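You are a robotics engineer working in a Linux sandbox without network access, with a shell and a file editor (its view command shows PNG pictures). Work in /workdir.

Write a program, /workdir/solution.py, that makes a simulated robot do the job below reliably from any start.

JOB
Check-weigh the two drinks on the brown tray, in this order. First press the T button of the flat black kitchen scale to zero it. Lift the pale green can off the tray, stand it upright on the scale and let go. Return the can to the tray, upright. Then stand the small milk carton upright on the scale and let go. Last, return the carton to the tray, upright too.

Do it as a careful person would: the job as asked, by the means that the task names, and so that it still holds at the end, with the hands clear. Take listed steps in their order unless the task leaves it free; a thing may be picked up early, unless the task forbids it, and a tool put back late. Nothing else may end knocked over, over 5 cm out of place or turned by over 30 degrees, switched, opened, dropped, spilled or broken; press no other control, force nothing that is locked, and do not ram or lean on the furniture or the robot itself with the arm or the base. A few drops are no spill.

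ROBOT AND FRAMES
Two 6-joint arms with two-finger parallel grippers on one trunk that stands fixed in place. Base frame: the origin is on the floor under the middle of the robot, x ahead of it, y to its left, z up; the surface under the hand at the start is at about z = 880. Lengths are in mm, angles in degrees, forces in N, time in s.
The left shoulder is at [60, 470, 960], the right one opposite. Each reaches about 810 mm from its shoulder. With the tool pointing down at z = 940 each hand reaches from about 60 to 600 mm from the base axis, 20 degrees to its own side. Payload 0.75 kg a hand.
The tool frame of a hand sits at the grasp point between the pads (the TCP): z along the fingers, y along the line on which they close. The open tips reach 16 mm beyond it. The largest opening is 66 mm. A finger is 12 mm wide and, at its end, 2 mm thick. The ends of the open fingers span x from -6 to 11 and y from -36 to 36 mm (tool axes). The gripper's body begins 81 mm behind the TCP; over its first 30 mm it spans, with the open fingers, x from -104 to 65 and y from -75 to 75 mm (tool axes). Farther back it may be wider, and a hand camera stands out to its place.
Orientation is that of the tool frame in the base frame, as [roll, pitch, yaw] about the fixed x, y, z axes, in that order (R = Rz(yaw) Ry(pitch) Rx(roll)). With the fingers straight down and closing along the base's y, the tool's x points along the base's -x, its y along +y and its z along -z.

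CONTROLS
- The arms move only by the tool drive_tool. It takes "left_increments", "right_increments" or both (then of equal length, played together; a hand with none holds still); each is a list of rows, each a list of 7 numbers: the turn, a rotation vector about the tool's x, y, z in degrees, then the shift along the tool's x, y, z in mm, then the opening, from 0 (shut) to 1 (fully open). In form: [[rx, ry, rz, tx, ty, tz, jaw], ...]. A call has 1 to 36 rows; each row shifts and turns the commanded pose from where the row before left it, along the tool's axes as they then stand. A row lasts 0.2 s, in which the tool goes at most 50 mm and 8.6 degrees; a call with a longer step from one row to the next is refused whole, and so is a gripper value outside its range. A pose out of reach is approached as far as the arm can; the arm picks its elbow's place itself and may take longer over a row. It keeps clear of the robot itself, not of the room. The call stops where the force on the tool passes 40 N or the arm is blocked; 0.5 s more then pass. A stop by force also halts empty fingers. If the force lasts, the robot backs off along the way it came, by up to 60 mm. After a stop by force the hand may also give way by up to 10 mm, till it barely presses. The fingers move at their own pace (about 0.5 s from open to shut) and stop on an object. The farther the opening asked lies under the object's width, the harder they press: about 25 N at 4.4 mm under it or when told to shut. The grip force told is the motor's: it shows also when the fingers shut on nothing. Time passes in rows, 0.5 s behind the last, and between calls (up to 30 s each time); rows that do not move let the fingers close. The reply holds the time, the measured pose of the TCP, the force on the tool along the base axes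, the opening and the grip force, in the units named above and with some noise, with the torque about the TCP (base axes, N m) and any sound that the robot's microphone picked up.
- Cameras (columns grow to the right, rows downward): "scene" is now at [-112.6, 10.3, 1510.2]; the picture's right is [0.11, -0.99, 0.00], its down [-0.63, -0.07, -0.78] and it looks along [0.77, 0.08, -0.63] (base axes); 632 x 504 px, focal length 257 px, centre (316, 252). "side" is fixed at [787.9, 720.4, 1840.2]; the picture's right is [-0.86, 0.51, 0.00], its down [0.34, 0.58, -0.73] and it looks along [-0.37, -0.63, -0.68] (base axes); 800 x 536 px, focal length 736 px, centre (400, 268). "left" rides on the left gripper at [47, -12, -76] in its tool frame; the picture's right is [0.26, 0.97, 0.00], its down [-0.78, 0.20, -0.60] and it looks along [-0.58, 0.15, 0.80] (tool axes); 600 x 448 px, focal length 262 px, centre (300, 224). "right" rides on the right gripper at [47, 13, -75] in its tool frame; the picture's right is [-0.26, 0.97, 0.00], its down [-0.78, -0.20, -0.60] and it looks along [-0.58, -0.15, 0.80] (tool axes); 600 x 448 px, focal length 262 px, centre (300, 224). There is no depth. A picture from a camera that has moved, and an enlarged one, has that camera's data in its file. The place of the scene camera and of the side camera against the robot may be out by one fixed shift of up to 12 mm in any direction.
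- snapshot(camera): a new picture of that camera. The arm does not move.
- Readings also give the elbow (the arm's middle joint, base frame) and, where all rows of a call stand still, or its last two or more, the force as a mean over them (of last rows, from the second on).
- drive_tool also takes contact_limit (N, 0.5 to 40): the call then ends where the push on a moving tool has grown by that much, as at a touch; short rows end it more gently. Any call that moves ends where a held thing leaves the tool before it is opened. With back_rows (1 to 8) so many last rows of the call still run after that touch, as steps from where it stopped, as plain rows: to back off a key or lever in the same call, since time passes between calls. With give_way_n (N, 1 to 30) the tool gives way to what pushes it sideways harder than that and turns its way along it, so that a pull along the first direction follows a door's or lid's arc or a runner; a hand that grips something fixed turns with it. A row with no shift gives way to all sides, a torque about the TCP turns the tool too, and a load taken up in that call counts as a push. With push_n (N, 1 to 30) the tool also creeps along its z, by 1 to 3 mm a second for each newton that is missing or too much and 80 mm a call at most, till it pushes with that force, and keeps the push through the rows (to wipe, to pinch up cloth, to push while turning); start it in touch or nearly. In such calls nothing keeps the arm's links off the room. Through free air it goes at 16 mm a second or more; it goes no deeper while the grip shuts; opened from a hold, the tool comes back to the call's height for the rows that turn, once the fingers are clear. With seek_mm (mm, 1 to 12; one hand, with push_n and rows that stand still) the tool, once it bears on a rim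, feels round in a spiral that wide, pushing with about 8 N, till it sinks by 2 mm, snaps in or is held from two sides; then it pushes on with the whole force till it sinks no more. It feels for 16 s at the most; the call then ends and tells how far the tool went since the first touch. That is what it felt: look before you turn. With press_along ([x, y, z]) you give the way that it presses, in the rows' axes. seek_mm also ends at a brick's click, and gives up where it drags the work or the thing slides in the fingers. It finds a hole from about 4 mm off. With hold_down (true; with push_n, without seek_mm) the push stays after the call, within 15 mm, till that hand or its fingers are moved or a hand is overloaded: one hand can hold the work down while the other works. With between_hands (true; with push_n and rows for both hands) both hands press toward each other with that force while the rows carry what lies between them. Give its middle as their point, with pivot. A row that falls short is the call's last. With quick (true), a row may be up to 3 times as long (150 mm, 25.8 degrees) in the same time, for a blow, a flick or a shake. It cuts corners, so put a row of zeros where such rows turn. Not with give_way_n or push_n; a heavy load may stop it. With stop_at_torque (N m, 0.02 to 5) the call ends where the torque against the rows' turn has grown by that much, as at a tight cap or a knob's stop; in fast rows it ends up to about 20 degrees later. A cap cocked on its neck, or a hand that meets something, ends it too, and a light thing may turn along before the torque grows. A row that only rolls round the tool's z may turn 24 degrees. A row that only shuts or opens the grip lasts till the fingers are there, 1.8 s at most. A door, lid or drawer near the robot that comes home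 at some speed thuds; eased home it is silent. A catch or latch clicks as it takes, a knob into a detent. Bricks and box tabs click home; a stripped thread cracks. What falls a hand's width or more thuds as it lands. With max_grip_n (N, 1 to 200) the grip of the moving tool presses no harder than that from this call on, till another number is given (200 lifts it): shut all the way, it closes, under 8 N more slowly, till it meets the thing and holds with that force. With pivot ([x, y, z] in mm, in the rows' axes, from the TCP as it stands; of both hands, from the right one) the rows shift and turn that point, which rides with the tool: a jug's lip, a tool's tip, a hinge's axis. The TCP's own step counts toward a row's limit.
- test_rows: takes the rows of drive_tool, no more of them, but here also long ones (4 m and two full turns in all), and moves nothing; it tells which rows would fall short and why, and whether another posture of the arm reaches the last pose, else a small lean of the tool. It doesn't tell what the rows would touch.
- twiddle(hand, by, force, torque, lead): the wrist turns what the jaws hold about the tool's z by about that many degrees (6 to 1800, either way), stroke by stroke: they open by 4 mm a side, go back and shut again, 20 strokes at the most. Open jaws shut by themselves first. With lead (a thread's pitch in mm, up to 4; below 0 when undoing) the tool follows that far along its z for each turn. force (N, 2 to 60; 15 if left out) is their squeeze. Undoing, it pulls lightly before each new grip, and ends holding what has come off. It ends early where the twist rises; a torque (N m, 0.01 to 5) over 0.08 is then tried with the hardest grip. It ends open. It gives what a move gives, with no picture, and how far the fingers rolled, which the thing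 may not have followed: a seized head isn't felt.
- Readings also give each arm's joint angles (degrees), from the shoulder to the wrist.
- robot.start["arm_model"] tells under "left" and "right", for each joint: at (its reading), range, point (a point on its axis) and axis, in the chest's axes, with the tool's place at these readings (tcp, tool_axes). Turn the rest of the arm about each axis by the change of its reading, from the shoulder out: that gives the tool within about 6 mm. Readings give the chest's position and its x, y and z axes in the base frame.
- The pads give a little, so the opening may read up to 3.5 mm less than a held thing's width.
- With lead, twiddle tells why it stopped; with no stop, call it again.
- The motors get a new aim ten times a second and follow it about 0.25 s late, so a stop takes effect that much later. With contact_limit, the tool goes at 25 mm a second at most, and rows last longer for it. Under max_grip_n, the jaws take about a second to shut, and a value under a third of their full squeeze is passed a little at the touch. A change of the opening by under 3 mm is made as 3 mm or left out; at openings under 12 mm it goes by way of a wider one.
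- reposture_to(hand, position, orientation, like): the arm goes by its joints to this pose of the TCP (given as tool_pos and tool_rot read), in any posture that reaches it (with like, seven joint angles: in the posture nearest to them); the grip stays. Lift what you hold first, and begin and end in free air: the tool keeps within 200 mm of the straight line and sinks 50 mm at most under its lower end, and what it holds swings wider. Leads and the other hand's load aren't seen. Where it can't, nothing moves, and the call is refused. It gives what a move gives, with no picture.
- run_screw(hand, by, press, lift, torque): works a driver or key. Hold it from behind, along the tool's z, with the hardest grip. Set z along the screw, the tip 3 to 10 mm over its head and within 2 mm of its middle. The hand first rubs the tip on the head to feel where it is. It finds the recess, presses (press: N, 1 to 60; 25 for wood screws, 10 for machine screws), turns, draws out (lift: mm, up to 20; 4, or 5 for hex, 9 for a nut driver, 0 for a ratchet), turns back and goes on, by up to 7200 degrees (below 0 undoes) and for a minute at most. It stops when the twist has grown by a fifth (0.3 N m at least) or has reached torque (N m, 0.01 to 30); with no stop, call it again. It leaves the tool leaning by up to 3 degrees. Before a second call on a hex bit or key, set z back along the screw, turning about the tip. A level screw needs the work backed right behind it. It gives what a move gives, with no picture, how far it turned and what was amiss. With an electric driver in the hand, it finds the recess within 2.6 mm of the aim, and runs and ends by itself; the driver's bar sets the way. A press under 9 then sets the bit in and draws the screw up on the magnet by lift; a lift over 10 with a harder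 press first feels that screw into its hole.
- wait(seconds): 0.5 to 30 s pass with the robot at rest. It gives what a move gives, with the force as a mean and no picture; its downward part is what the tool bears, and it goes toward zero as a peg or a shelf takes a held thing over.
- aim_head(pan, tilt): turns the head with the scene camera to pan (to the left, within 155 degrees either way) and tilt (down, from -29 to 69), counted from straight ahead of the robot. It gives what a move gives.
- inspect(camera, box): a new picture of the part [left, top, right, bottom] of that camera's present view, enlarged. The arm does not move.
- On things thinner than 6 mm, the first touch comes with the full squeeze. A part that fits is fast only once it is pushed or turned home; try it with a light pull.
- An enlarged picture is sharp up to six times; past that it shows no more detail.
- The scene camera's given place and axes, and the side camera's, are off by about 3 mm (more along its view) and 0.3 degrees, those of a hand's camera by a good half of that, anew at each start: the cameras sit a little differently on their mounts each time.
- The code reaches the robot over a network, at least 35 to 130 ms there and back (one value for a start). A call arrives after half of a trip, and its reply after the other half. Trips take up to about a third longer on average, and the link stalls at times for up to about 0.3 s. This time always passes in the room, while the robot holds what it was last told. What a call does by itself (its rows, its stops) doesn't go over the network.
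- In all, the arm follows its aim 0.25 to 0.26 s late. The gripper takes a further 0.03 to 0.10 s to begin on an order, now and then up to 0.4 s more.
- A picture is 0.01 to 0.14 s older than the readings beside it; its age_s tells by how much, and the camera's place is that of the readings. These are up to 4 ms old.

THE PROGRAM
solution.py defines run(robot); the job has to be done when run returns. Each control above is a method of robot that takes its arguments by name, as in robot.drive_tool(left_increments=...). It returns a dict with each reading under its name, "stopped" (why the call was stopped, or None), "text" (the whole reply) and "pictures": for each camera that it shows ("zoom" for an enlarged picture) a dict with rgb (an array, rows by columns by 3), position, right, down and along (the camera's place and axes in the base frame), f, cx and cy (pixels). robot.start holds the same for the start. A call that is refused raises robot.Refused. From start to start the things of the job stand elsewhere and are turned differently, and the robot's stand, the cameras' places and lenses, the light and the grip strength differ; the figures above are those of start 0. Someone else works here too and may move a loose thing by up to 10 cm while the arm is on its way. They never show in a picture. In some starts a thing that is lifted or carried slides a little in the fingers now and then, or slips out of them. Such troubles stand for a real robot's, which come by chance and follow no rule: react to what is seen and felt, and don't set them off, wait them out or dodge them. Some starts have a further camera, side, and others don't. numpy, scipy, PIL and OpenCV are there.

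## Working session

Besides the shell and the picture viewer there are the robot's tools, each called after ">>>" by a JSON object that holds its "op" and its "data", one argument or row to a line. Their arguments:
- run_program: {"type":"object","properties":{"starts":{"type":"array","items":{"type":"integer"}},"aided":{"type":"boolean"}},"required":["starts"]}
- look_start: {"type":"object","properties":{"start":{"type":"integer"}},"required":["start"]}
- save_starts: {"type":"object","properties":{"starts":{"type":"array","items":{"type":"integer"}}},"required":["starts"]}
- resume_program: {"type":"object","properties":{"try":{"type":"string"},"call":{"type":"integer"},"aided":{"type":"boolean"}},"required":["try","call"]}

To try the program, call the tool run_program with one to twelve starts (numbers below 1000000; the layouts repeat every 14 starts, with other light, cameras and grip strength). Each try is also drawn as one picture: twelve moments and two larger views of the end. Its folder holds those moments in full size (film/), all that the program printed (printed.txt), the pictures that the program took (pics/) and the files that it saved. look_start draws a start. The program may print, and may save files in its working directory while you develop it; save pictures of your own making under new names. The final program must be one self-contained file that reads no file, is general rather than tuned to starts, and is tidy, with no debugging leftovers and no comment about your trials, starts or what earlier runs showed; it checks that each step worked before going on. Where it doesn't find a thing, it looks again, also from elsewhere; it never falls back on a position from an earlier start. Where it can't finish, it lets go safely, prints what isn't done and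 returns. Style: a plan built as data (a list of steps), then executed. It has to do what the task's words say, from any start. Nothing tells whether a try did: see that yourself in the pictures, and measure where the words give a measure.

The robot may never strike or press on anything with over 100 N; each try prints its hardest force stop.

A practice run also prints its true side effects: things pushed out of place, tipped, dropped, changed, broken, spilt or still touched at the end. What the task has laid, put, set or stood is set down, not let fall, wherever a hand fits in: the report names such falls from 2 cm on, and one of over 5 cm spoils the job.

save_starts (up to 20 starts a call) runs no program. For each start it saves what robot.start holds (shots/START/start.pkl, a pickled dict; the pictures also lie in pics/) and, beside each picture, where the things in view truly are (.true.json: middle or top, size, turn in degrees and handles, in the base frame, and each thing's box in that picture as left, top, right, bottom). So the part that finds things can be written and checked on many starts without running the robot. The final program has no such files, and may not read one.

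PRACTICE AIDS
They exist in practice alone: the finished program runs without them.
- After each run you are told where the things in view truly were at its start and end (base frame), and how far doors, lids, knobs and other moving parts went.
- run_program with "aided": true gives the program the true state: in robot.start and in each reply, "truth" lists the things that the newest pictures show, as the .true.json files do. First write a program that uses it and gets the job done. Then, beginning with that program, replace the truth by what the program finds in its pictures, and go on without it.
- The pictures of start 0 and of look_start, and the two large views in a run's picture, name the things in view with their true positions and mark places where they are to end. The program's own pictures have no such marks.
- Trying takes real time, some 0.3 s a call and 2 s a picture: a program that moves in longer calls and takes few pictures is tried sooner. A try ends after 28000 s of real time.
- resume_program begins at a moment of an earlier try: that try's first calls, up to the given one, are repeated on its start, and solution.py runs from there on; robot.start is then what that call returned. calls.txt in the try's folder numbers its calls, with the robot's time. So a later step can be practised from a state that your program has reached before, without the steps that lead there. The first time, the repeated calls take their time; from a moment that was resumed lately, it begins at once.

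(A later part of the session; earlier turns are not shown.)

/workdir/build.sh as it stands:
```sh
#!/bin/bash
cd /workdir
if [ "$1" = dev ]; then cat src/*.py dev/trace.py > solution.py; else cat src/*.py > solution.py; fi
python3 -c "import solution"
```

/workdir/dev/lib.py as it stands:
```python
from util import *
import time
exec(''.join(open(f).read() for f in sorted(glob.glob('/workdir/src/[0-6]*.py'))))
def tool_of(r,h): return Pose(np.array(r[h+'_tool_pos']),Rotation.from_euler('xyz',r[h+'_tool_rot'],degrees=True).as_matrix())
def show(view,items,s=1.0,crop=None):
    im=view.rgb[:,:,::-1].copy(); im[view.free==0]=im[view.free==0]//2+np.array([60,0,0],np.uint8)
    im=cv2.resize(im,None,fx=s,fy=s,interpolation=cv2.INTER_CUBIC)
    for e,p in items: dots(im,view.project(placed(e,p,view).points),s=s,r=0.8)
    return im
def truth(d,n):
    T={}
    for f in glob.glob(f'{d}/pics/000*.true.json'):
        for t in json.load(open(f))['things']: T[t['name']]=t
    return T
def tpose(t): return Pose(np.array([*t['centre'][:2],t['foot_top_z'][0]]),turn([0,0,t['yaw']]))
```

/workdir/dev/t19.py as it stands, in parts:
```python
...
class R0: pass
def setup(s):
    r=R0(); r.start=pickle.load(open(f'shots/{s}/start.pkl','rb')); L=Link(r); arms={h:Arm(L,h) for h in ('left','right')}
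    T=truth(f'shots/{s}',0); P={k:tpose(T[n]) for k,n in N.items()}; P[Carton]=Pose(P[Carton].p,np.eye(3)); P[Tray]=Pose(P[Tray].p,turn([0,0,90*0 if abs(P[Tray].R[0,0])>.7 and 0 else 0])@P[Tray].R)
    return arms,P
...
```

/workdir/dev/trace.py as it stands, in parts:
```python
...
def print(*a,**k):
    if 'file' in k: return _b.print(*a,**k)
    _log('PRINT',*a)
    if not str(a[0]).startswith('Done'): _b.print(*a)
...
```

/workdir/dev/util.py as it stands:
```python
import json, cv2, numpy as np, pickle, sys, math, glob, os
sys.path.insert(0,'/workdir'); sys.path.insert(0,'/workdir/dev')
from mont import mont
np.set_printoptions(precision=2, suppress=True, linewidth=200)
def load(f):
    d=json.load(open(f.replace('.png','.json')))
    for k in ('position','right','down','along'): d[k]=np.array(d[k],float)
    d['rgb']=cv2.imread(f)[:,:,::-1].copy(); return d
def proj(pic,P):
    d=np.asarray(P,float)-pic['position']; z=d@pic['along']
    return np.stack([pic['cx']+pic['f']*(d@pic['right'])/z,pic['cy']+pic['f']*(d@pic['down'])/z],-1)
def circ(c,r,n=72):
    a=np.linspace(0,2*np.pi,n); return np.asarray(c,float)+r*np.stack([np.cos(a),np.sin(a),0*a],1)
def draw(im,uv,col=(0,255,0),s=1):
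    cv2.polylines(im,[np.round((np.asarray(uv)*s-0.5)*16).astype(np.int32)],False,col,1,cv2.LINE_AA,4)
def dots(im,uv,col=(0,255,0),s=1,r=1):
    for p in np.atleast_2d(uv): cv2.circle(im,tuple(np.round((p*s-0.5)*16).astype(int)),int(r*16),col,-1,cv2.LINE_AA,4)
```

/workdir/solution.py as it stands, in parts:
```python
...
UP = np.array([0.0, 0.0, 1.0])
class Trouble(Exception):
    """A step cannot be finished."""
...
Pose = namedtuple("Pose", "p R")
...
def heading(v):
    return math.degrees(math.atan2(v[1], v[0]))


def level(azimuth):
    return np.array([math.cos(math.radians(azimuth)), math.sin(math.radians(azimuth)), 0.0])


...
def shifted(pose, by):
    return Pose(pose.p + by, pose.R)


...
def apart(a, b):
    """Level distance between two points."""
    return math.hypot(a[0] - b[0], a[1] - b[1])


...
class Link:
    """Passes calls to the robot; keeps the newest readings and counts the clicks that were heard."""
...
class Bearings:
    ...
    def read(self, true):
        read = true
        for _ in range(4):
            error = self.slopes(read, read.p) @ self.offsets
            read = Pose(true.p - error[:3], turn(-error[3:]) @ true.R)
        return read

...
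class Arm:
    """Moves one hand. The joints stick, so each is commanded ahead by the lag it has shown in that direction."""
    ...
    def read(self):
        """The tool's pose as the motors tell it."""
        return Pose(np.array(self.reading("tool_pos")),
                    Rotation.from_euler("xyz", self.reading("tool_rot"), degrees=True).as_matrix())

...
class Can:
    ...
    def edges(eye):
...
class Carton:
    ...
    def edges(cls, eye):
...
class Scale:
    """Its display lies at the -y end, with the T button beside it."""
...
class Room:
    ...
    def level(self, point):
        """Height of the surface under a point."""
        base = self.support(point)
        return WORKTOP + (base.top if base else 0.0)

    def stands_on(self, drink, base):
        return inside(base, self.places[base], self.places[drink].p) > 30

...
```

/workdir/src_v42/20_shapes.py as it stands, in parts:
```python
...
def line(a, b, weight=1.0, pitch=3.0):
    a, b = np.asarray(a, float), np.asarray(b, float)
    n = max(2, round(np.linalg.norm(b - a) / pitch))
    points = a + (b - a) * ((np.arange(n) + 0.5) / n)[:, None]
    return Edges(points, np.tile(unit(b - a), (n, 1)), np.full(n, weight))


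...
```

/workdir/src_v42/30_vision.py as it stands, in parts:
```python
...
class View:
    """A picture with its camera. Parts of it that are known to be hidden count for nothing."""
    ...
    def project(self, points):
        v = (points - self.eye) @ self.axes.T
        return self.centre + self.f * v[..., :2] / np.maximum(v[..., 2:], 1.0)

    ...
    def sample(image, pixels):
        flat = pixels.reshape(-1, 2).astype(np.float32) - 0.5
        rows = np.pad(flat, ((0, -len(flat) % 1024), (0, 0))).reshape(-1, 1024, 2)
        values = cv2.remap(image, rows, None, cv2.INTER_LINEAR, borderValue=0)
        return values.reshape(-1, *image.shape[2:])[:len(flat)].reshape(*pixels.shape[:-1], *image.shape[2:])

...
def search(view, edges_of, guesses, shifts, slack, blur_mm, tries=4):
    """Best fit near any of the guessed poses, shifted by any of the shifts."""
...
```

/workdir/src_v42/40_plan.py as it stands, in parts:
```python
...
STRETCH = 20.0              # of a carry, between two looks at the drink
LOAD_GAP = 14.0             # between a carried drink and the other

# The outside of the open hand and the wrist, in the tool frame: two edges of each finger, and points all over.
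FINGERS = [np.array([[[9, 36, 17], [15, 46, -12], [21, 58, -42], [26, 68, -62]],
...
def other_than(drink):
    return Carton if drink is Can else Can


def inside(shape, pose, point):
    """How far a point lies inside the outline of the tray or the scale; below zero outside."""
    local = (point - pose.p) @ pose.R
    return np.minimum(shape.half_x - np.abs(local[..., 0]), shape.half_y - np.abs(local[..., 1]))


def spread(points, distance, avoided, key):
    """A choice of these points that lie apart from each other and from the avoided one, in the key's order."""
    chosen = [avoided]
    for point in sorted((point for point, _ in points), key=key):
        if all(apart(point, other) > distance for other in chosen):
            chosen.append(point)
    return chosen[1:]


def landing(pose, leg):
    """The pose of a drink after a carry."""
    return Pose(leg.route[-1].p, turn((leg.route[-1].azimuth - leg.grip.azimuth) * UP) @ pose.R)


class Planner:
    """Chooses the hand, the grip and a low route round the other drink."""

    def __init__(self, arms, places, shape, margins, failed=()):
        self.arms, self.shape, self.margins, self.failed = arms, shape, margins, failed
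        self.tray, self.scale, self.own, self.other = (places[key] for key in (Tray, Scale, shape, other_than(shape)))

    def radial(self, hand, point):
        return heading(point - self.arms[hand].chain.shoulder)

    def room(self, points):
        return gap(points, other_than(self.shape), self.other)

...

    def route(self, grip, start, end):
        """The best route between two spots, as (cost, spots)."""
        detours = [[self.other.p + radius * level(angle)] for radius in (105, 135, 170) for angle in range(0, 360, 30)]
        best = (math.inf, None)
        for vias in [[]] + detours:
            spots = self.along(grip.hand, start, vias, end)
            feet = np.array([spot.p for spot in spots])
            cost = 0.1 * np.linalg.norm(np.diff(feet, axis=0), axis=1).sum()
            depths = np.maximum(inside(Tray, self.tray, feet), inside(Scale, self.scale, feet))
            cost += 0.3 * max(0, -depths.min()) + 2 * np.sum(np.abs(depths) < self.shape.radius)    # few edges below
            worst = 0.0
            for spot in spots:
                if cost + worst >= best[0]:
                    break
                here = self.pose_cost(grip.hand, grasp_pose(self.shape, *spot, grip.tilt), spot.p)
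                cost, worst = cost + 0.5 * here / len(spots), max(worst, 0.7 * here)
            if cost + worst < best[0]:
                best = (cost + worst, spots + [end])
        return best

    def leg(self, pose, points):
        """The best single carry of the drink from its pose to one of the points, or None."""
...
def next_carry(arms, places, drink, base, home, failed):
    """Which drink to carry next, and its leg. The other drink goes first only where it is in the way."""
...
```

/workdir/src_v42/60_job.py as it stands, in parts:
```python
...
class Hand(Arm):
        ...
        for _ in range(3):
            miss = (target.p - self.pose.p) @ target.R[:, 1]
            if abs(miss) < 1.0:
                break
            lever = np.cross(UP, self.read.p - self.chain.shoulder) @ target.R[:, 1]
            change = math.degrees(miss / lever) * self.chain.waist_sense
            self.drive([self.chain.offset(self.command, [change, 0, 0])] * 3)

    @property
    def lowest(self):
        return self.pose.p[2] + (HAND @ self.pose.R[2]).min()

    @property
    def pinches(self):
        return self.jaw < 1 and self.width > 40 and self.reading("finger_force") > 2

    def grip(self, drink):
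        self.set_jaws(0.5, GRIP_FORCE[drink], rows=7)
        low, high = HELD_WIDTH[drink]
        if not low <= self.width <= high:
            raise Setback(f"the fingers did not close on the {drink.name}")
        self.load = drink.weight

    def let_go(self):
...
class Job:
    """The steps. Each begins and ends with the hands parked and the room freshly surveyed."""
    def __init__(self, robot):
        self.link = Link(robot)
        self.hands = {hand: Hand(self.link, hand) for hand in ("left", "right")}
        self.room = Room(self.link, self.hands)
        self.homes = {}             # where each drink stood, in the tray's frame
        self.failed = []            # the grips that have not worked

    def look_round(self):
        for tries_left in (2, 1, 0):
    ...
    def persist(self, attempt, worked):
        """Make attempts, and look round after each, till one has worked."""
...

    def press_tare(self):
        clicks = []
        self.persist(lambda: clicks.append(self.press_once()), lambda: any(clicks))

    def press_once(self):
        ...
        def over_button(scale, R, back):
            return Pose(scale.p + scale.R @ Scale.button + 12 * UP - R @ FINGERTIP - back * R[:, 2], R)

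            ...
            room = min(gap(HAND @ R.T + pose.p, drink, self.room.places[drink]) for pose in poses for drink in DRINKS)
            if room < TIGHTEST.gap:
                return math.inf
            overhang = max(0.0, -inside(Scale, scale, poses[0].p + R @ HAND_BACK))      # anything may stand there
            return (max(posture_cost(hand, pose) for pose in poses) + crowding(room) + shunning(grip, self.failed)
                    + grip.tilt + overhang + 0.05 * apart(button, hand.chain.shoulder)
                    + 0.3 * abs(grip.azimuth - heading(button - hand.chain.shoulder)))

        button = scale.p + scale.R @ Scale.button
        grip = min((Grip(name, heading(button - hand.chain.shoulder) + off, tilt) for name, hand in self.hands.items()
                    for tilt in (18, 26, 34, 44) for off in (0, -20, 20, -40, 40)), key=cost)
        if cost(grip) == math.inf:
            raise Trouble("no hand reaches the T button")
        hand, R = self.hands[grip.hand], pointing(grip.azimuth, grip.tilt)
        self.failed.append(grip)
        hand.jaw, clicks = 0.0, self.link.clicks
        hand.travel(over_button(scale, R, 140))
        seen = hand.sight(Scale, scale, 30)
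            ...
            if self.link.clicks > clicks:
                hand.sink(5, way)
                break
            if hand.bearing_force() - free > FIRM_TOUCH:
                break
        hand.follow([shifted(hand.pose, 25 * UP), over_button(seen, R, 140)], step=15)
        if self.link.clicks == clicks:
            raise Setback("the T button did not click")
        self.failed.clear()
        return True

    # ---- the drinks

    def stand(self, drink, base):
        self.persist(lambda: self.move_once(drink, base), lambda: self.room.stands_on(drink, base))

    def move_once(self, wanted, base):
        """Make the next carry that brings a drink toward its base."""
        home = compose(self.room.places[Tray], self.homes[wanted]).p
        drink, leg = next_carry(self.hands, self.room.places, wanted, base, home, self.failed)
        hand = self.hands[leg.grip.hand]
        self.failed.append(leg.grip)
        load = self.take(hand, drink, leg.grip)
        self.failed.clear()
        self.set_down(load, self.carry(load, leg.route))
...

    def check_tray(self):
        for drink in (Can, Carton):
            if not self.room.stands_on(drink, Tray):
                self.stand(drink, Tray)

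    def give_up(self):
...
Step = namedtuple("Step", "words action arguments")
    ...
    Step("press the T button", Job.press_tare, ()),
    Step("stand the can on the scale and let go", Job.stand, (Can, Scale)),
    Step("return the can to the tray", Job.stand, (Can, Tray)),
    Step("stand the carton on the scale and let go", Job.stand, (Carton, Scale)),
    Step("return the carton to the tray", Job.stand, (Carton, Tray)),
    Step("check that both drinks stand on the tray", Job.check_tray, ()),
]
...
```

```bash
cd /workdir && cat dev/t19.py; cat dev/inject2.py; for r in 015_start103 025_start7 026_start228; do echo == $r; grep -n -B3 -A4 'heard: click' runs/$r/trace.txt | grep -v follow | cut -c1-170 | tail -8; done
```

```text
from lib import *
from multiprocessing import Pool
N={Can:'empty soda can',Carton:'chocolate milk carton',Scale:'kitchen scale',Tray:'mess tray'}
class R0: pass
def setup(s):
    r=R0(); r.start=pickle.load(open(f'shots/{s}/start.pkl','rb')); L=Link(r); arms={h:Arm(L,h) for h in ('left','right')}
    T=truth(f'shots/{s}',0); P={k:tpose(T[n]) for k,n in N.items()}; P[Carton]=Pose(P[Carton].p,np.eye(3)); P[Tray]=Pose(P[Tray].p,turn([0,0,90*0 if abs(P[Tray].R[0,0])>.7 and 0 else 0])@P[Tray].R)
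    return arms,P
def choose(arms,P,d,base,home):
    try: w,leg=next_carry(arms,P,d,base,home,[])
    except Trouble: return None,None,'X'
    return w,leg,'A' if w is not d else 'D' if inside(base,P[base],leg.route[-1].p)>30 else 'R'
def corners(sh,p): return hull_of(sh,p)
def one(args):
    s,what,seed=args; rng=np.random.default_rng(seed); arms,P=setup(s); home={d:P[d].p for d in (Can,Carton)}
    mv=[None]
    def move(sh):
        for _ in range(500):
            d=rng.uniform(50,100)*level(rng.uniform(0,360)); q=shifted(P[sh],d)
            if sh is Scale:
                rim=Scale.edges(np.array([0,0,1000.])).points@q.R.T+q.p
                if inside(Tray,P[Tray],rim).max()>-5: continue
            else:
                o=other_than(sh); Q=dict(P); Q[sh]=q
                if inside(Tray,P[Tray],q.p)<45 or gap(Q[Can].p+20*UP,Carton,Q[Carton])<38: continue
            P[sh]=q; mv[0]=q.p[:2].round(); return
    out=''; t0=time.time()
    if what=='scale': move(Scale)
    for d,base in ((Can,Scale),(Can,Tray),(Carton,Scale),(Carton,Tray)):
        if base is Scale and what==d.name: move(d); out+='(%.0f)'%apart(P[Can].p,P[Carton].p)
        for k in range(4):
            w,leg,how=choose(arms,P,d,base,home[d]); out+=how
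            if not leg: return s,what,mv[0],out,time.time()-t0
            e=leg.route[-1]; out+=f'{leg.grip.hand[0]}{leg.grip.tilt}' if what=='none' else ''
            P[w]=Pose(e.p,turn([0,0,e.azimuth-leg.grip.azimuth])@P[w].R)
            if how in 'Dd': break
        else: out+='X'
        out+=' '
    return s,what,mv[0],out,time.time()-t0
if __name__=='__main__':
    what=sys.argv[1]; n=int(sys.argv[2])
    with Pool(os.cpu_count()) as p: res=p.map(one,[(s,what,1000*s+k) for s in range(14) for k in range(n)],1)
    import collections
    for r in res:
        if what=='none' or any(c in r[3] for c in 'XAa'): print(*r[:4],'%.0fs'%r[4])
    print(len(res),collections.Counter(c for r in res for c in r[3] if c in 'DdRrAaX'),'max t',max(r[4] for r in res))

import random as _r
_rng=_r.Random(); _st={'n':0}; _call1=Link.call
def _c2(self,name,**kw):
    if 'seed' not in _st: _st['seed']=1; _rng.seed(str(self.robot.start['left_tool_pos']))
    key=[k for k in kw if k.endswith('increments')]
    if name=='drive_tool' and _st['n']<7 and len(kw[key[0]])>3 and 'max_grip_n' not in kw and _rng.random()<0.035:
        _st['n']+=1; rows=kw[key[0]]; kw[key[0]]=rows[:_rng.randrange(1,len(rows)-1)]
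        import traceback
        _log('   INJECT stop in',[f.name for f in traceback.extract_stack() if f.name[0] not in '_<'][3:])
        r=_call1(self,name,**kw); r=dict(r,stopped='injected'); return r
    return _call1(self,name,**kw)
Link.call=_c2
== 015_start103
25-   73 #47     sink z 919.0 f 12.3
27-   82 #53 survey tray [496. 118.] 0 0.64/1.00 | scale [ 427. -149.] -179 0.74/1.00 | carton [498. 201.] 0 0.65/1.00 true [480. 200. 884.] yaw -90 tilt 0 | can [500.  6
--
118-  253 #144   jaws left 0.5 14 -> 56.7 13.0 at [ 0.3 -1.6  0.1] [ 0.3  0.2 -0.1]
120:  263 #146    !! drive_tool heard: click
122-  265 #148     low tray 0.10 0.74 [491.9 104.  878.1]
123-  265 #148     low tray 0.31 0.43 [536.3  21.7 879. ]
124-  265 #149   glance False tray [496. 118.] 0 0.31/0.43 | scale [ 427. -150.] -179 0.74/1.00 | carton [ 420. -151.] -60 0.66/0.57 true [480. 181. 889.] yaw -100 tilt 1
== 025_start7
26-   82 #52 survey tray [494.  68.] 0 0.66/1.00 | scale [ 491. -202.] 166 0.73/1.00 | carton [495. 149.] 1 0.64/1.00 true [480. 150. 884.] yaw -90 tilt 0 | can [497.  17
--
292-  465 #329    inhand carton same fit 0.68 low 914 lean 0 held 913 | true low 913 tilt 0 w 57.0 13.5 f [ -9. -10.  -4.] xy [ 458. -142.] firm
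293-  465 #329    INJECT carton [ 447.8 -125.8  913. ]
294:  467 #330    !! drive_tool heard: click
296-  469 #331   jaws right 0.5 14 -> 57.0 13.2 at [ 13.4  92.3 -19.9] [-4.7 -1.2 -5.2]
297-  469 #332    inhand carton SHIFT fit 0.58 low 898 lean -1 held 898 | true low 898 tilt 2 w 57.0 13.2 f [-9. -9.  0.] xy [ 449. -124.] POOR
298-  472 #333   jaws right 1.0 200 -> 65.9 0.0 
== 026_start228
25-   77 #51 survey tray [483. 173.] 0 0.61/1.00 | scale [ 395. -159.] 175 0.72/1.00 | carton [484. 254.] 1 0.62/1.00  | can [485. 123.] 0 0.64/1.00 
--
255-  377 #286    inhand carton same fit 0.62 low 911 lean 0 held 911  w 56.6 13.2 f [  9. -22.  -6.] xy [382. -96.] firm
257-  379 #288    inhand carton SHIFT fit 0.62 low 903 lean 3 held 903  w 56.6 13.1 f [  9. -21.  -6.] xy [374. -76.] firm
258:  381 #289    !! drive_tool heard: click
259-  381 #289   jaws left 1.0 200 -> 66.1 0.0 
261-  387 #292   jaws left 0.5 14 -> 56.6 14.5 at
262-  387 #293    inhand carton REGRIP fit 0.60 low 898 lean 2 held 898  w 56.6 14.5 f [ 2. -5. -1.] xy [373. -77.] firm
```

```bash
cd /workdir && python3 - <<'EOF'
def rep(f,a,b):
    s=open(f).read(); assert s.count(a)==1,(f,a,s.count(a)); open(f,'w').write(s.replace(a,b))
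P='src/40_plan.py'; J='src/60_job.py'
rep(P,'''LOAD_GAP = 14.0             # between a carried drink and the other
''','''LOAD_GAP = 14.0             # between a carried drink and the other
BUTTON_GAP = 15.0           # between a carried drink and the middle of the T button, so as never to land on that
''')
rep(P,'''    """Chooses the hand, the grip and a low route round the other drink."""''',
'''    """Chooses the hand, the grip and a low route round the other drink and the T button."""''')
rep(P,'''for key in (Tray, Scale, shape, other_than(shape)))
''','''for key in (Tray, Scale, shape, other_than(shape)))
        self.button, self.button_room = button_of(self.scale), shape.radius + BUTTON_GAP
''')
rep(P,'''def spread(points''','''def button_of(scale):
    return scale.p + scale.R @ Scale.button


def spread(points''')
rep(P,'''    def route(self, grip, start, end):
        """The best route between two spots, as (cost, spots)."""
        detours = [[self.other.p + radius * level(angle)] for radius in (105, 135, 170) for angle in range(0, 360, 30)]
        best = (math.inf, None)
        for vias in [[]] + detours:
''','''    def detours(self, start, end):
        """Lists of corners on the way: none or one round the other drink, and one more where the T button is near."""
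        rounds = [[self.other.p + radius * level(angle)] for radius in (105, 135, 170) for angle in range(0, 360, 30)]
        for vias in [[]] + rounds:
            yield vias
            for number, (a, b) in enumerate(zip([start.p, *vias], [*vias, end.p])):
                ahead, aside = level(heading(b - a)), level(heading(b - a) + 90)
                if 0 < (self.button - a) @ ahead < apart(a, b) and abs((self.button - a) @ aside) < self.button_room:
                    for side in (1.25, -1.25):
                        yield [*vias[:number], self.button + side * self.button_room * aside, *vias[number:]]

    def route(self, grip, start, end):
        """The best route between two spots, as (cost, spots)."""
        best = (math.inf, None)
        for vias in self.detours(start, end):
''')
rep(P,'''    # few edges below
''','''    # few edges below
            cost += sum(max(0.0, self.button_room - apart(foot, self.button)) for foot in feet)
''')
rep(J,'''        self.failed = []            # the grips that have not worked
''','''        self.failed = []            # the grips that have not worked
        self.clicks_at_zero = None  # how many clicks had been heard when the scale was zeroed
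''')
rep(J,'''    def press_tare(self):
        clicks = []
        self.persist(lambda: clicks.append(self.press_once()), lambda: any(clicks))
''','''    @property
    def zeroed(self):
        """Whether the T button has been pressed, and not knocked since."""
        return self.link.clicks == self.clicks_at_zero

    def press_tare(self):
        self.persist(self.press_once, lambda: self.zeroed)
''')
rep(J,'''            return Pose(scale.p + scale.R @ Scale.button + 12 * UP''','''            return Pose(button_of(scale) + 12 * UP''')
rep(J,'''        button = scale.p + scale.R @ Scale.button
''','''        button = button_of(scale)
''')
rep(J,'''        self.failed.clear()
        return True

    # ---- the drinks

''','''        self.failed.clear()
        self.clicks_at_zero = self.link.clicks

    # ---- the drinks

    def weigh(self, drink):
        """Stand a drink on the zeroed scale; start over if the T button was knocked on the way."""
        for _ in range(3):
            if not self.zeroed:
                self.put_in_order()
            self.stand(drink, Scale)
            if self.zeroed:
                return
        raise Trouble("the scale does not stay zeroed")

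''')
rep(J,'''    def check_tray(self):
        for drink in (Can, Carton):
            if not self.room.stands_on(drink, Tray):
                self.stand(drink, Tray)
''','''    def put_in_order(self):
        """See to it that both drinks stand on the tray and the empty scale is zeroed."""
        for drink in (Can, Carton):
            if not self.room.stands_on(drink, Tray):
                self.stand(drink, Tray)
        if not self.zeroed:
            print("Zeroing again: the T button has been knocked.")
            self.press_tare()
''')
rep(J,'Job.stand, (Can, Scale))','Job.weigh, (Can,))')
rep(J,'Job.stand, (Carton, Scale))','Job.weigh, (Carton,))')
rep(J,'Step("check that both drinks stand on the tray", Job.check_tray, ())','Step("check that both drinks stand on the tray and the scale is zeroed", Job.put_in_order, ())')
EOF
./build.sh; awk 'length>120' solution.py; grep -n "def in_fingers" -A45 solution.py | tail -12; cat dev/lib.py | head -20
cat > dev/t38.py <<'EOF'
from t19 import *
import importlib.util
spec=importlib.util.spec_from_file_location('old','/workdir/solution_v42.py'); old=importlib.util.module_from_spec(spec); spec.loader.exec_module(old)
import solution as new
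def one(args):
    s,seed,M=args; M={'old':old,'new':new}[M]; rng=np.random.default_rng(seed)
    r=R0(); r.start=pickle.load(open(f'shots/{s}/start.pkl','rb')); L=M.Link(r); arms={h:M.Arm(L,h) for h in ('left','right')}
    _,P0=setup(s); 
    if seed%1000:
        for _ in range(500):
            q=shifted(P0[Scale],rng.uniform(50,100)*level(rng.uniform(0,360)))
            rim=Scale.edges(np.array([0,0,1000.])).points@q.R.T+q.p
            if inside(Tray,P0[Tray],rim).max()<=-5: P0[Scale]=q; break
    P={getattr(M,k.__name__):v for k,v in P0.items()}; home={d:P[d].p for d in (M.Can,M.Carton)}; out=''; t0=time.time()
    b=P[M.Scale].p+P[M.Scale].R@Scale.button; worst=999; edges=0; n=0
    for d,base in ((M.Can,M.Scale),(M.Can,M.Tray),(M.Carton,M.Scale),(M.Carton,M.Tray)):
        for k in range(4):
            try: w,leg=M.next_carry(arms,P,d,base,home[d],[])
            except M.Trouble: return s,seed,out+'X',worst
            g=min(apart(sp.p,b) for sp in leg.route)-w.radius; worst=min(worst,g)
            feet=np.array([sp.p for sp in leg.route]); dep=np.maximum(M.inside(M.Tray,P[M.Tray],feet),M.inside(M.Scale,P[M.Scale],feet))
            edges+=int(np.sum(np.abs(dep)<w.radius)); n+=len(feet)
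            out+='%s%d:%d '%(leg.grip.hand[0],leg.grip.tilt,min(g,99))
            P[w]=M.landing(P[w],leg)
            if w is d and M.inside(base,P[base],P[w].p)>30: break
        out+='| '
    return s,seed,out+' edges %d/%d %.0fs'%(edges,n,time.time()-t0),worst
if __name__=='__main__':
    n0,n1=int(sys.argv[1]),int(sys.argv[2])
    jobs=[(s,1000*s+k,M) for s in range(14) for k in range(n0,n1) for M in('old','new')]
    with Pool(os.cpu_count()) as p: res=p.map(one,jobs,1)
    for a,b in zip(res[::2],res[1::2]):
        if n0==0 or a[3]<9 or b[3]<9 or 'X' in a[2]+b[2]: print(a[0],a[1],'old',a[2],'\n       new',b[2])
    print('over button: old',sum(r[3]<9 for r in res[::2]),'new',sum(r[3]<9 for r in res[1::2]),'of',len(res)//2)
EOF
cd /workdir && PYTHONPATH=dev:. python3 dev/t38.py 0 1
```

```text
717-# ---------------------------------------------------------------- grips and paths
718-
719-# The room between a hand and a drink that it passes, and the reach from shoulder to wrist: as a rule, and at a pinch.
720-# The straighter the arm, the more force is read from its joints' friction, till that alone stops it.
721-Margins = namedtuple("Margins", "gap reach")
722-MARGINS = [Margins(14.0, 586.0), Margins(14.0, 598.0), Margins(5.0, 598.0)]
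723-TIGHTEST = MARGINS[-1]
724-
725-SPARE_REACH = 6.0           # where a drink is set down, so that the same hand can take it again
726-CARRY_LIFT = 13.0           # a carried drink's foot over the tray's rim or floor: one that slips does not fall far
727-STRETCH = 20.0              # of a carry, between two looks at the drink
728-LOAD_GAP = 14.0             # between a carried drink and the other
from util import *
import time
exec(''.join(open(f).read() for f in sorted(glob.glob('/workdir/src/[0-6]*.py'))))
def tool_of(r,h): return Pose(np.array(r[h+'_tool_pos']),Rotation.from_euler('xyz',r[h+'_tool_rot'],degrees=True).as_matrix())
def show(view,items,s=1.0,crop=None):
    im=view.rgb[:,:,::-1].copy(); im[view.free==0]=im[view.free==0]//2+np.array([60,0,0],np.uint8)
    im=cv2.resize(im,None,fx=s,fy=s,interpolation=cv2.INTER_CUBIC)
    for e,p in items: dots(im,view.project(placed(e,p,view).points),s=s,r=0.8)
    return im
def truth(d,n):
    T={}
    for f in glob.glob(f'{d}/pics/000*.true.json'):
        for t in json.load(open(f))['things']: T[t['name']]=t
    return T
def tpose(t): return Pose(np.array([*t['centre'][:2],t['foot_top_z'][0]]),turn([0,0,t['yaw']]))Traceback (most recent call last):
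  File "/workdir/dev/t38.py", line 1, in <module>
    from t19 import *
  File "/workdir/dev/t19.py", line 1, in <module>
    from lib import *
  File "/workdir/dev/lib.py", line 1, in <module>
    from util import *
  File "/workdir/dev/util.py", line 1, in <module>
    import json, cv2, numpy as np, pickle, sys, math, glob, os
ModuleNotFoundError: No module named 'cv2'
```

```bash
cd /workdir && printf '\n\n' >> src/30_vision.py && ./build.sh && sed -n 712,722p solution.py && PYTHONPATH=$PYTHONPATH:/workdir python3 dev/t38.py 0 1
```

```text
        for _ in range(10):
            which, where = np.unravel_index(scores.argmax(), scores.shape)
            fits.append(settled(shifted(guesses[which], shifts[where]), 1.5))
            scores[np.linalg.norm(ends - ends[which, where], axis=-1).max(-1) < 5] = -1
    return max((fit for fit in fits if fit is stayed or possible(fit.pose)), key=merit)


# ---------------------------------------------------------------- grips and paths

# The room between a hand and a drink that it passes, and the reach from shoulder to wrist: as a rule, and at a pinch.
# The straighter the arm, the more force is read from its joints' friction, till that alone stops it.
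0 0 old r55:75 | r48:75 | l55:76 | l55:76 |  edges 28/86 1s 
       new r55:75 | r48:75 | l55:76 | l55:76 |  edges 28/86 1s
1 1000 old l55:89 | l55:89 | l48:82 | l48:82 |  edges 30/85 1s 
       new l55:89 | l55:89 | l48:82 | l48:82 |  edges 30/85 1s
2 2000 old r68:75 | r55:75 | l62:99 | l62:99 |  edges 42/92 1s 
       new r68:75 | r55:75 | l62:99 | l62:99 |  edges 42/92 1s
3 3000 old r40:15 | r48:15 | l55:50 | l55:50 |  edges 26/73 1s 
       new r40:15 | r48:15 | l55:50 | l55:50 |  edges 26/73 2s
4 4000 old r68:40 | r55:33 | l48:-15 | l48:-15 |  edges 39/88 1s 
       new r68:40 | r55:33 | l48:18 | l48:18 |  edges 40/91 2s
5 5000 old r55:48 | r48:52 | l48:-11 | l48:-11 |  edges 22/76 1s 
       new r55:48 | r48:52 | l48:14 | l48:14 |  edges 42/84 2s
6 6000 old l48:99 r48:75 | r55:75 | l62:52 | l62:52 |  edges 47/104 3s 
       new l48:99 r48:75 | r55:75 | l62:52 | l62:52 |  edges 47/104 4s
7 7000 old r40:0 | r48:0 | l48:92 r40:-16 | r40:-13 |  edges 25/79 3s 
       new r40:25 | r48:25 | l48:92 r40:14 | r40:24 |  edges 31/81 5s
8 8000 old l55:71 | l55:71 | l48:53 | l48:52 |  edges 28/77 1s 
       new l55:71 | l55:71 | l48:53 | l48:52 |  edges 28/77 1s
9 9000 old r48:75 | r48:75 | l48:99 r40:68 | r48:68 |  edges 31/87 3s 
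       new r48:75 | r48:75 | l48:99 r40:68 | r48:68 |  edges 31/87 3s
10 10000 old l48:8 | l48:6 | l40:41 | l40:41 |  edges 32/82 1s 
       new l48:26 | l48:26 | l40:41 | l40:41 |  edges 33/84 1s
11 11000 old r68:75 | r55:75 | l55:76 | l55:76 |  edges 37/84 1s 
       new r68:75 | r55:75 | l55:76 | l55:76 |  edges 37/84 2s
12 12000 old l48:99 r48:75 | r55:75 | l62:97 | l62:97 |  edges 43/104 4s 
       new l48:99 r48:75 | r55:75 | l62:97 | l62:97 |  edges 43/104 4s
13 13000 old r40:75 | r48:75 | l48:99 r40:58 | r48:56 |  edges 29/85 3s 
       new r40:75 | r48:75 | l48:99 r40:58 | r48:56 |  edges 29/85 3s
over button: old 4 new 0 of 14
```

```bash
cd /workdir && cat > dev/t39.py <<'EOF'
from t38 import *
def draw(s):
    im=np.full((600,760,3),255,np.uint8); px=lambda p:(int(380-p[1]*1.0),int(760-p[0]*1.0))
    for M,col in((old,(0,0,255)),(new,(0,150,0))):
        r=R0(); r.start=pickle.load(open(f'shots/{s}/start.pkl','rb')); L=M.Link(r); arms={h:M.Arm(L,h) for h in ('left','right')}
        _,P0=setup(s); P={getattr(M,k.__name__):v for k,v in P0.items()}; home={d:P[d].p for d in (M.Can,M.Carton)}
        for sh in(M.Tray,M.Scale):
            for p in sh.edges(np.array([0,0,1000.])).points@P[sh].R.T+P[sh].p: cv2.circle(im,px(p),1,(0,0,0),-1)
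        for d,base in ((M.Can,M.Scale),(M.Can,M.Tray),(M.Carton,M.Scale),(M.Carton,M.Tray)):
            for k in range(4):
                w,leg=M.next_carry(arms,P,d,base,home[d],[])
                if w is M.Carton:
                    cv2.circle(im,px(P[M.Can].p),33,col,1)
                    for sp in leg.route: cv2.circle(im,px(sp.p),3,col,-1)
                    cv2.polylines(im,[np.array([px(sp.p) for sp in leg.route])],False,col,1)
                P[w]=M.landing(P[w],leg)
                if w is d and M.inside(base,P[base],P[w].p)>30: break
    cv2.putText(im,str(s),(5,25),0,0.8,(0,0,0),2); return im[50:]
cv2.imwrite('v/a.png',np.vstack([np.hstack([draw(4),draw(5)]),np.hstack([draw(7),draw(10)])]))
EOF
PYTHONPATH=$PYTHONPATH:/workdir python3 dev/t39.py
```

```text
(no output)
```

View /workdir/v/a.png

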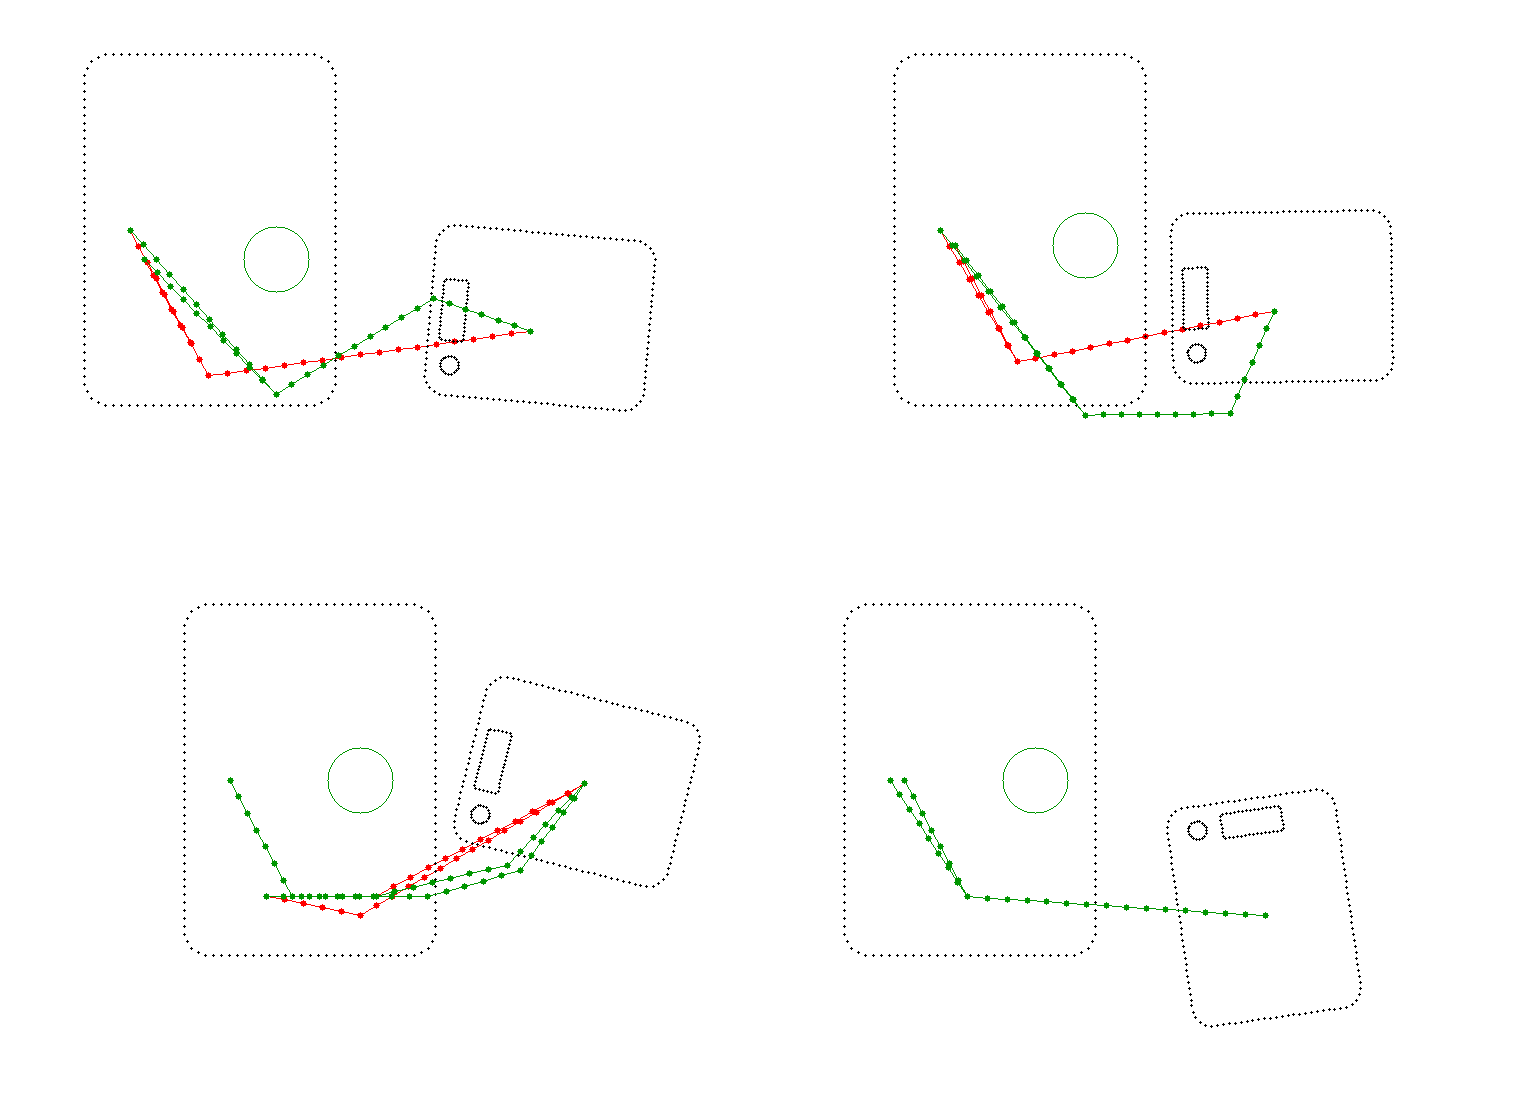

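```bash
cd /workdir && cat > dev/t40.py <<'EOF'
from lib import *
ims=[]
for s in (313,314,318,312):
    d=f'runs/043_start{s}/pics/'; f=sorted(glob.glob(d+'0*_scene.png'))[1]
    j=json.load(open(f[:-4]+'.json')); j['rgb']=cv2.imread(f)[:,:,::-1]; v=View(j)
    im=cv2.resize(cv2.imread(f),None,fx=3,fy=3,interpolation=cv2.INTER_CUBIC)
    for x in range(200,321,20):
        for y in (-300,0,300):
            a,b=(v.project(np.array([[x,y-25,880.],[x,y+25,880.]]))*3).astype(int)
            cv2.line(im,tuple(map(int,a)),tuple(map(int,b)),(0,255,0),1); cv2.putText(im,str(x),(int(a[0])+3,int(a[1])+4),0,0.45,(255,255,0),1)
    ims.append(im[620:1000,500:1400])
cv2.imwrite('v/a.png',np.vstack([np.hstack(ims[:2]),np.hstack(ims[2:])]))
EOF
python3 dev/t40.py; python3 - <<'EOF'
import glob,re
for f in sorted(glob.glob('/workdir/runs/0[2-4]*/trace.txt')):
    T=open(f).read(); m=re.search(r'survey tray \[ ?(\d+)',T)
    xs=[(int(x),n) for n,x in re.findall(r'inhand (\w+) .* xy \[ *(\d+)',T)]
    if m and xs and min(xs)[0]-(int(m[1])-175)<0: print(f[14:-10],min(xs),'vs tray front',min(xs)[0]-(int(m[1])-175))
EOF
```

```text
021_start2 (304, 'carton') vs tray front -3
022_start104 (284, 'carton') vs tray front -79
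022_start110 (300, 'carton') vs tray front -60
022_start118 (287, 'carton') vs tray front -77
022_start82 (313, 'carton') vs tray front -57
023_start202 (305, 'carton') vs tray front -54
023_start207 (284, 'carton') vs tray front -30
023_start208 (276, 'carton') vs tray front -78
024_start212 (289, 'carton') vs tray front -25
024_start216 (308, 'carton') vs tray front -53
024_start221 (292, 'carton') vs tray front -22
024_start222 (278, 'carton') vs tray front -80
025_start2 (281, 'carton') vs tray front -26
026_start225 (285, 'carton') vs tray front -22
026_start226 (287, 'carton') vs tray front -20
026_start230 (283, 'carton') vs tray front -78
029_start236 (271, 'carton') vs tray front -89
029_start238 (306, 'carton') vs tray front -1
029_start244 (266, 'carton') vs tray front -104
030_start249 (253, 'carton') vs tray front -56
030_start250 (276, 'carton') vs tray front -82
030_start254 (256, 'carton') vs tray front -55
030_start256 (251, 'carton') vs tray front -67
030_start258 (258, 'carton') vs tray front -104
031_start226 (259, 'carton') vs tray front -49
031_start240 (262, 'carton') vs tray front -51
031_start254 (260, 'carton') vs tray front -51
033_start254 (258, 'carton') vs tray front -53
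033_start282 (258, 'carton') vs tray front -54
041_start10 (287, 'carton') vs tray front -20
```

View /workdir/v/a.png

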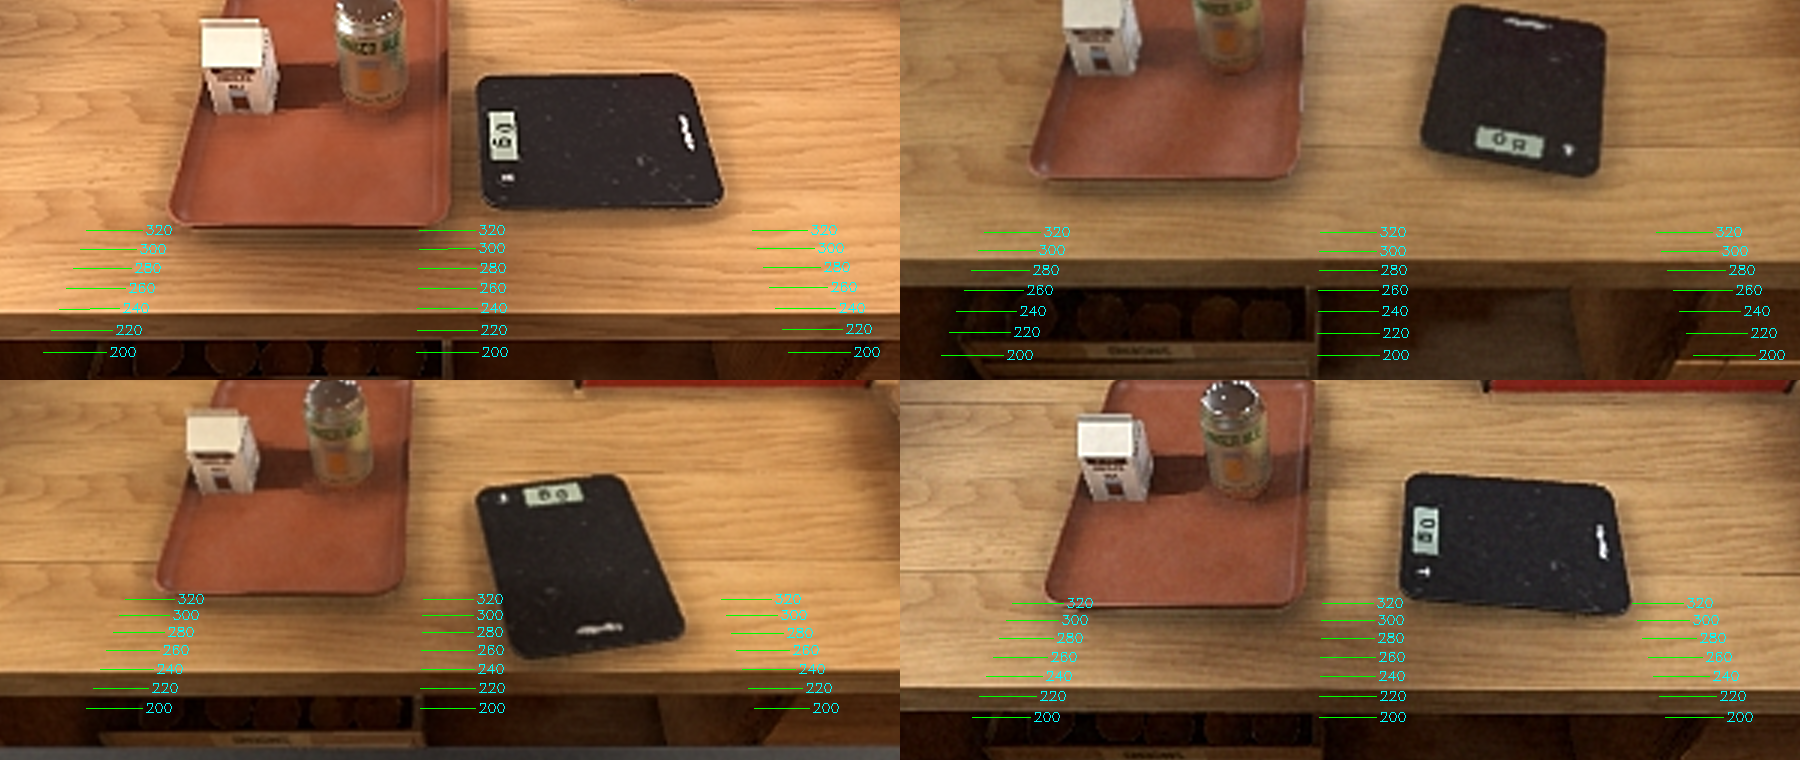

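```bash
cd /workdir && cat > dev/t41.py <<'EOF'
from lib import *
import re
res=[]; prof=[]
for d in sorted(glob.glob('runs/0[2-4]*_start*')):
    fs=sorted(glob.glob(d+'/pics/*_scene.png'))
    if len(fs)<2: continue
    s=int(d.split('start')[1])%14; tx=truth(f'shots/{s}',0)['mess tray']['centre'][0]
    f=fs[1]; j=json.load(open(f[:-4]+'.json')); j['rgb']=cv2.imread(f)[:,:,::-1]; v=View(j)
    xs=tx+10-175-20-np.arange(0,200,2.)
    pts=np.array([[[x,y,880.] for y in range(-300,301,20)] for x in xs])
    sh=np.median(View.sample(v.rgb.mean(2,dtype=np.float32),v.project(pts)),axis=1); sh/=np.median(sh[:10])
    k=(sh<0.78).argmax(); res.append((d[5:],tx-175-xs[k],sh[:max(k-4,1)].min(),sh[k:k+10].min())); prof.append(sh)
a=np.array([r[1:] for r in res]); print(len(a),a.min(0),a.max(0),np.percentile(a,[5,50,95],axis=0))
for r in res:
    if not 55<r[1]<95: print(r)
im=np.full((500,1000,3),255,np.uint8)
for sh in prof: cv2.polylines(im,[np.stack([np.arange(100)*10,500-sh*400],1).astype(np.int32)],False,(120,60,0),1)
cv2.line(im,(0,500-312),(999,500-312),(0,0,255),1); cv2.imwrite('v/a.png',im)
EOF
python3 dev/t41.py
```

```text
129 [62.    0.83  0.26] [80.    0.98  0.65] [[64.8   0.9   0.34]
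 [72.    0.95  0.47]
 [78.    0.98  0.59]]
```

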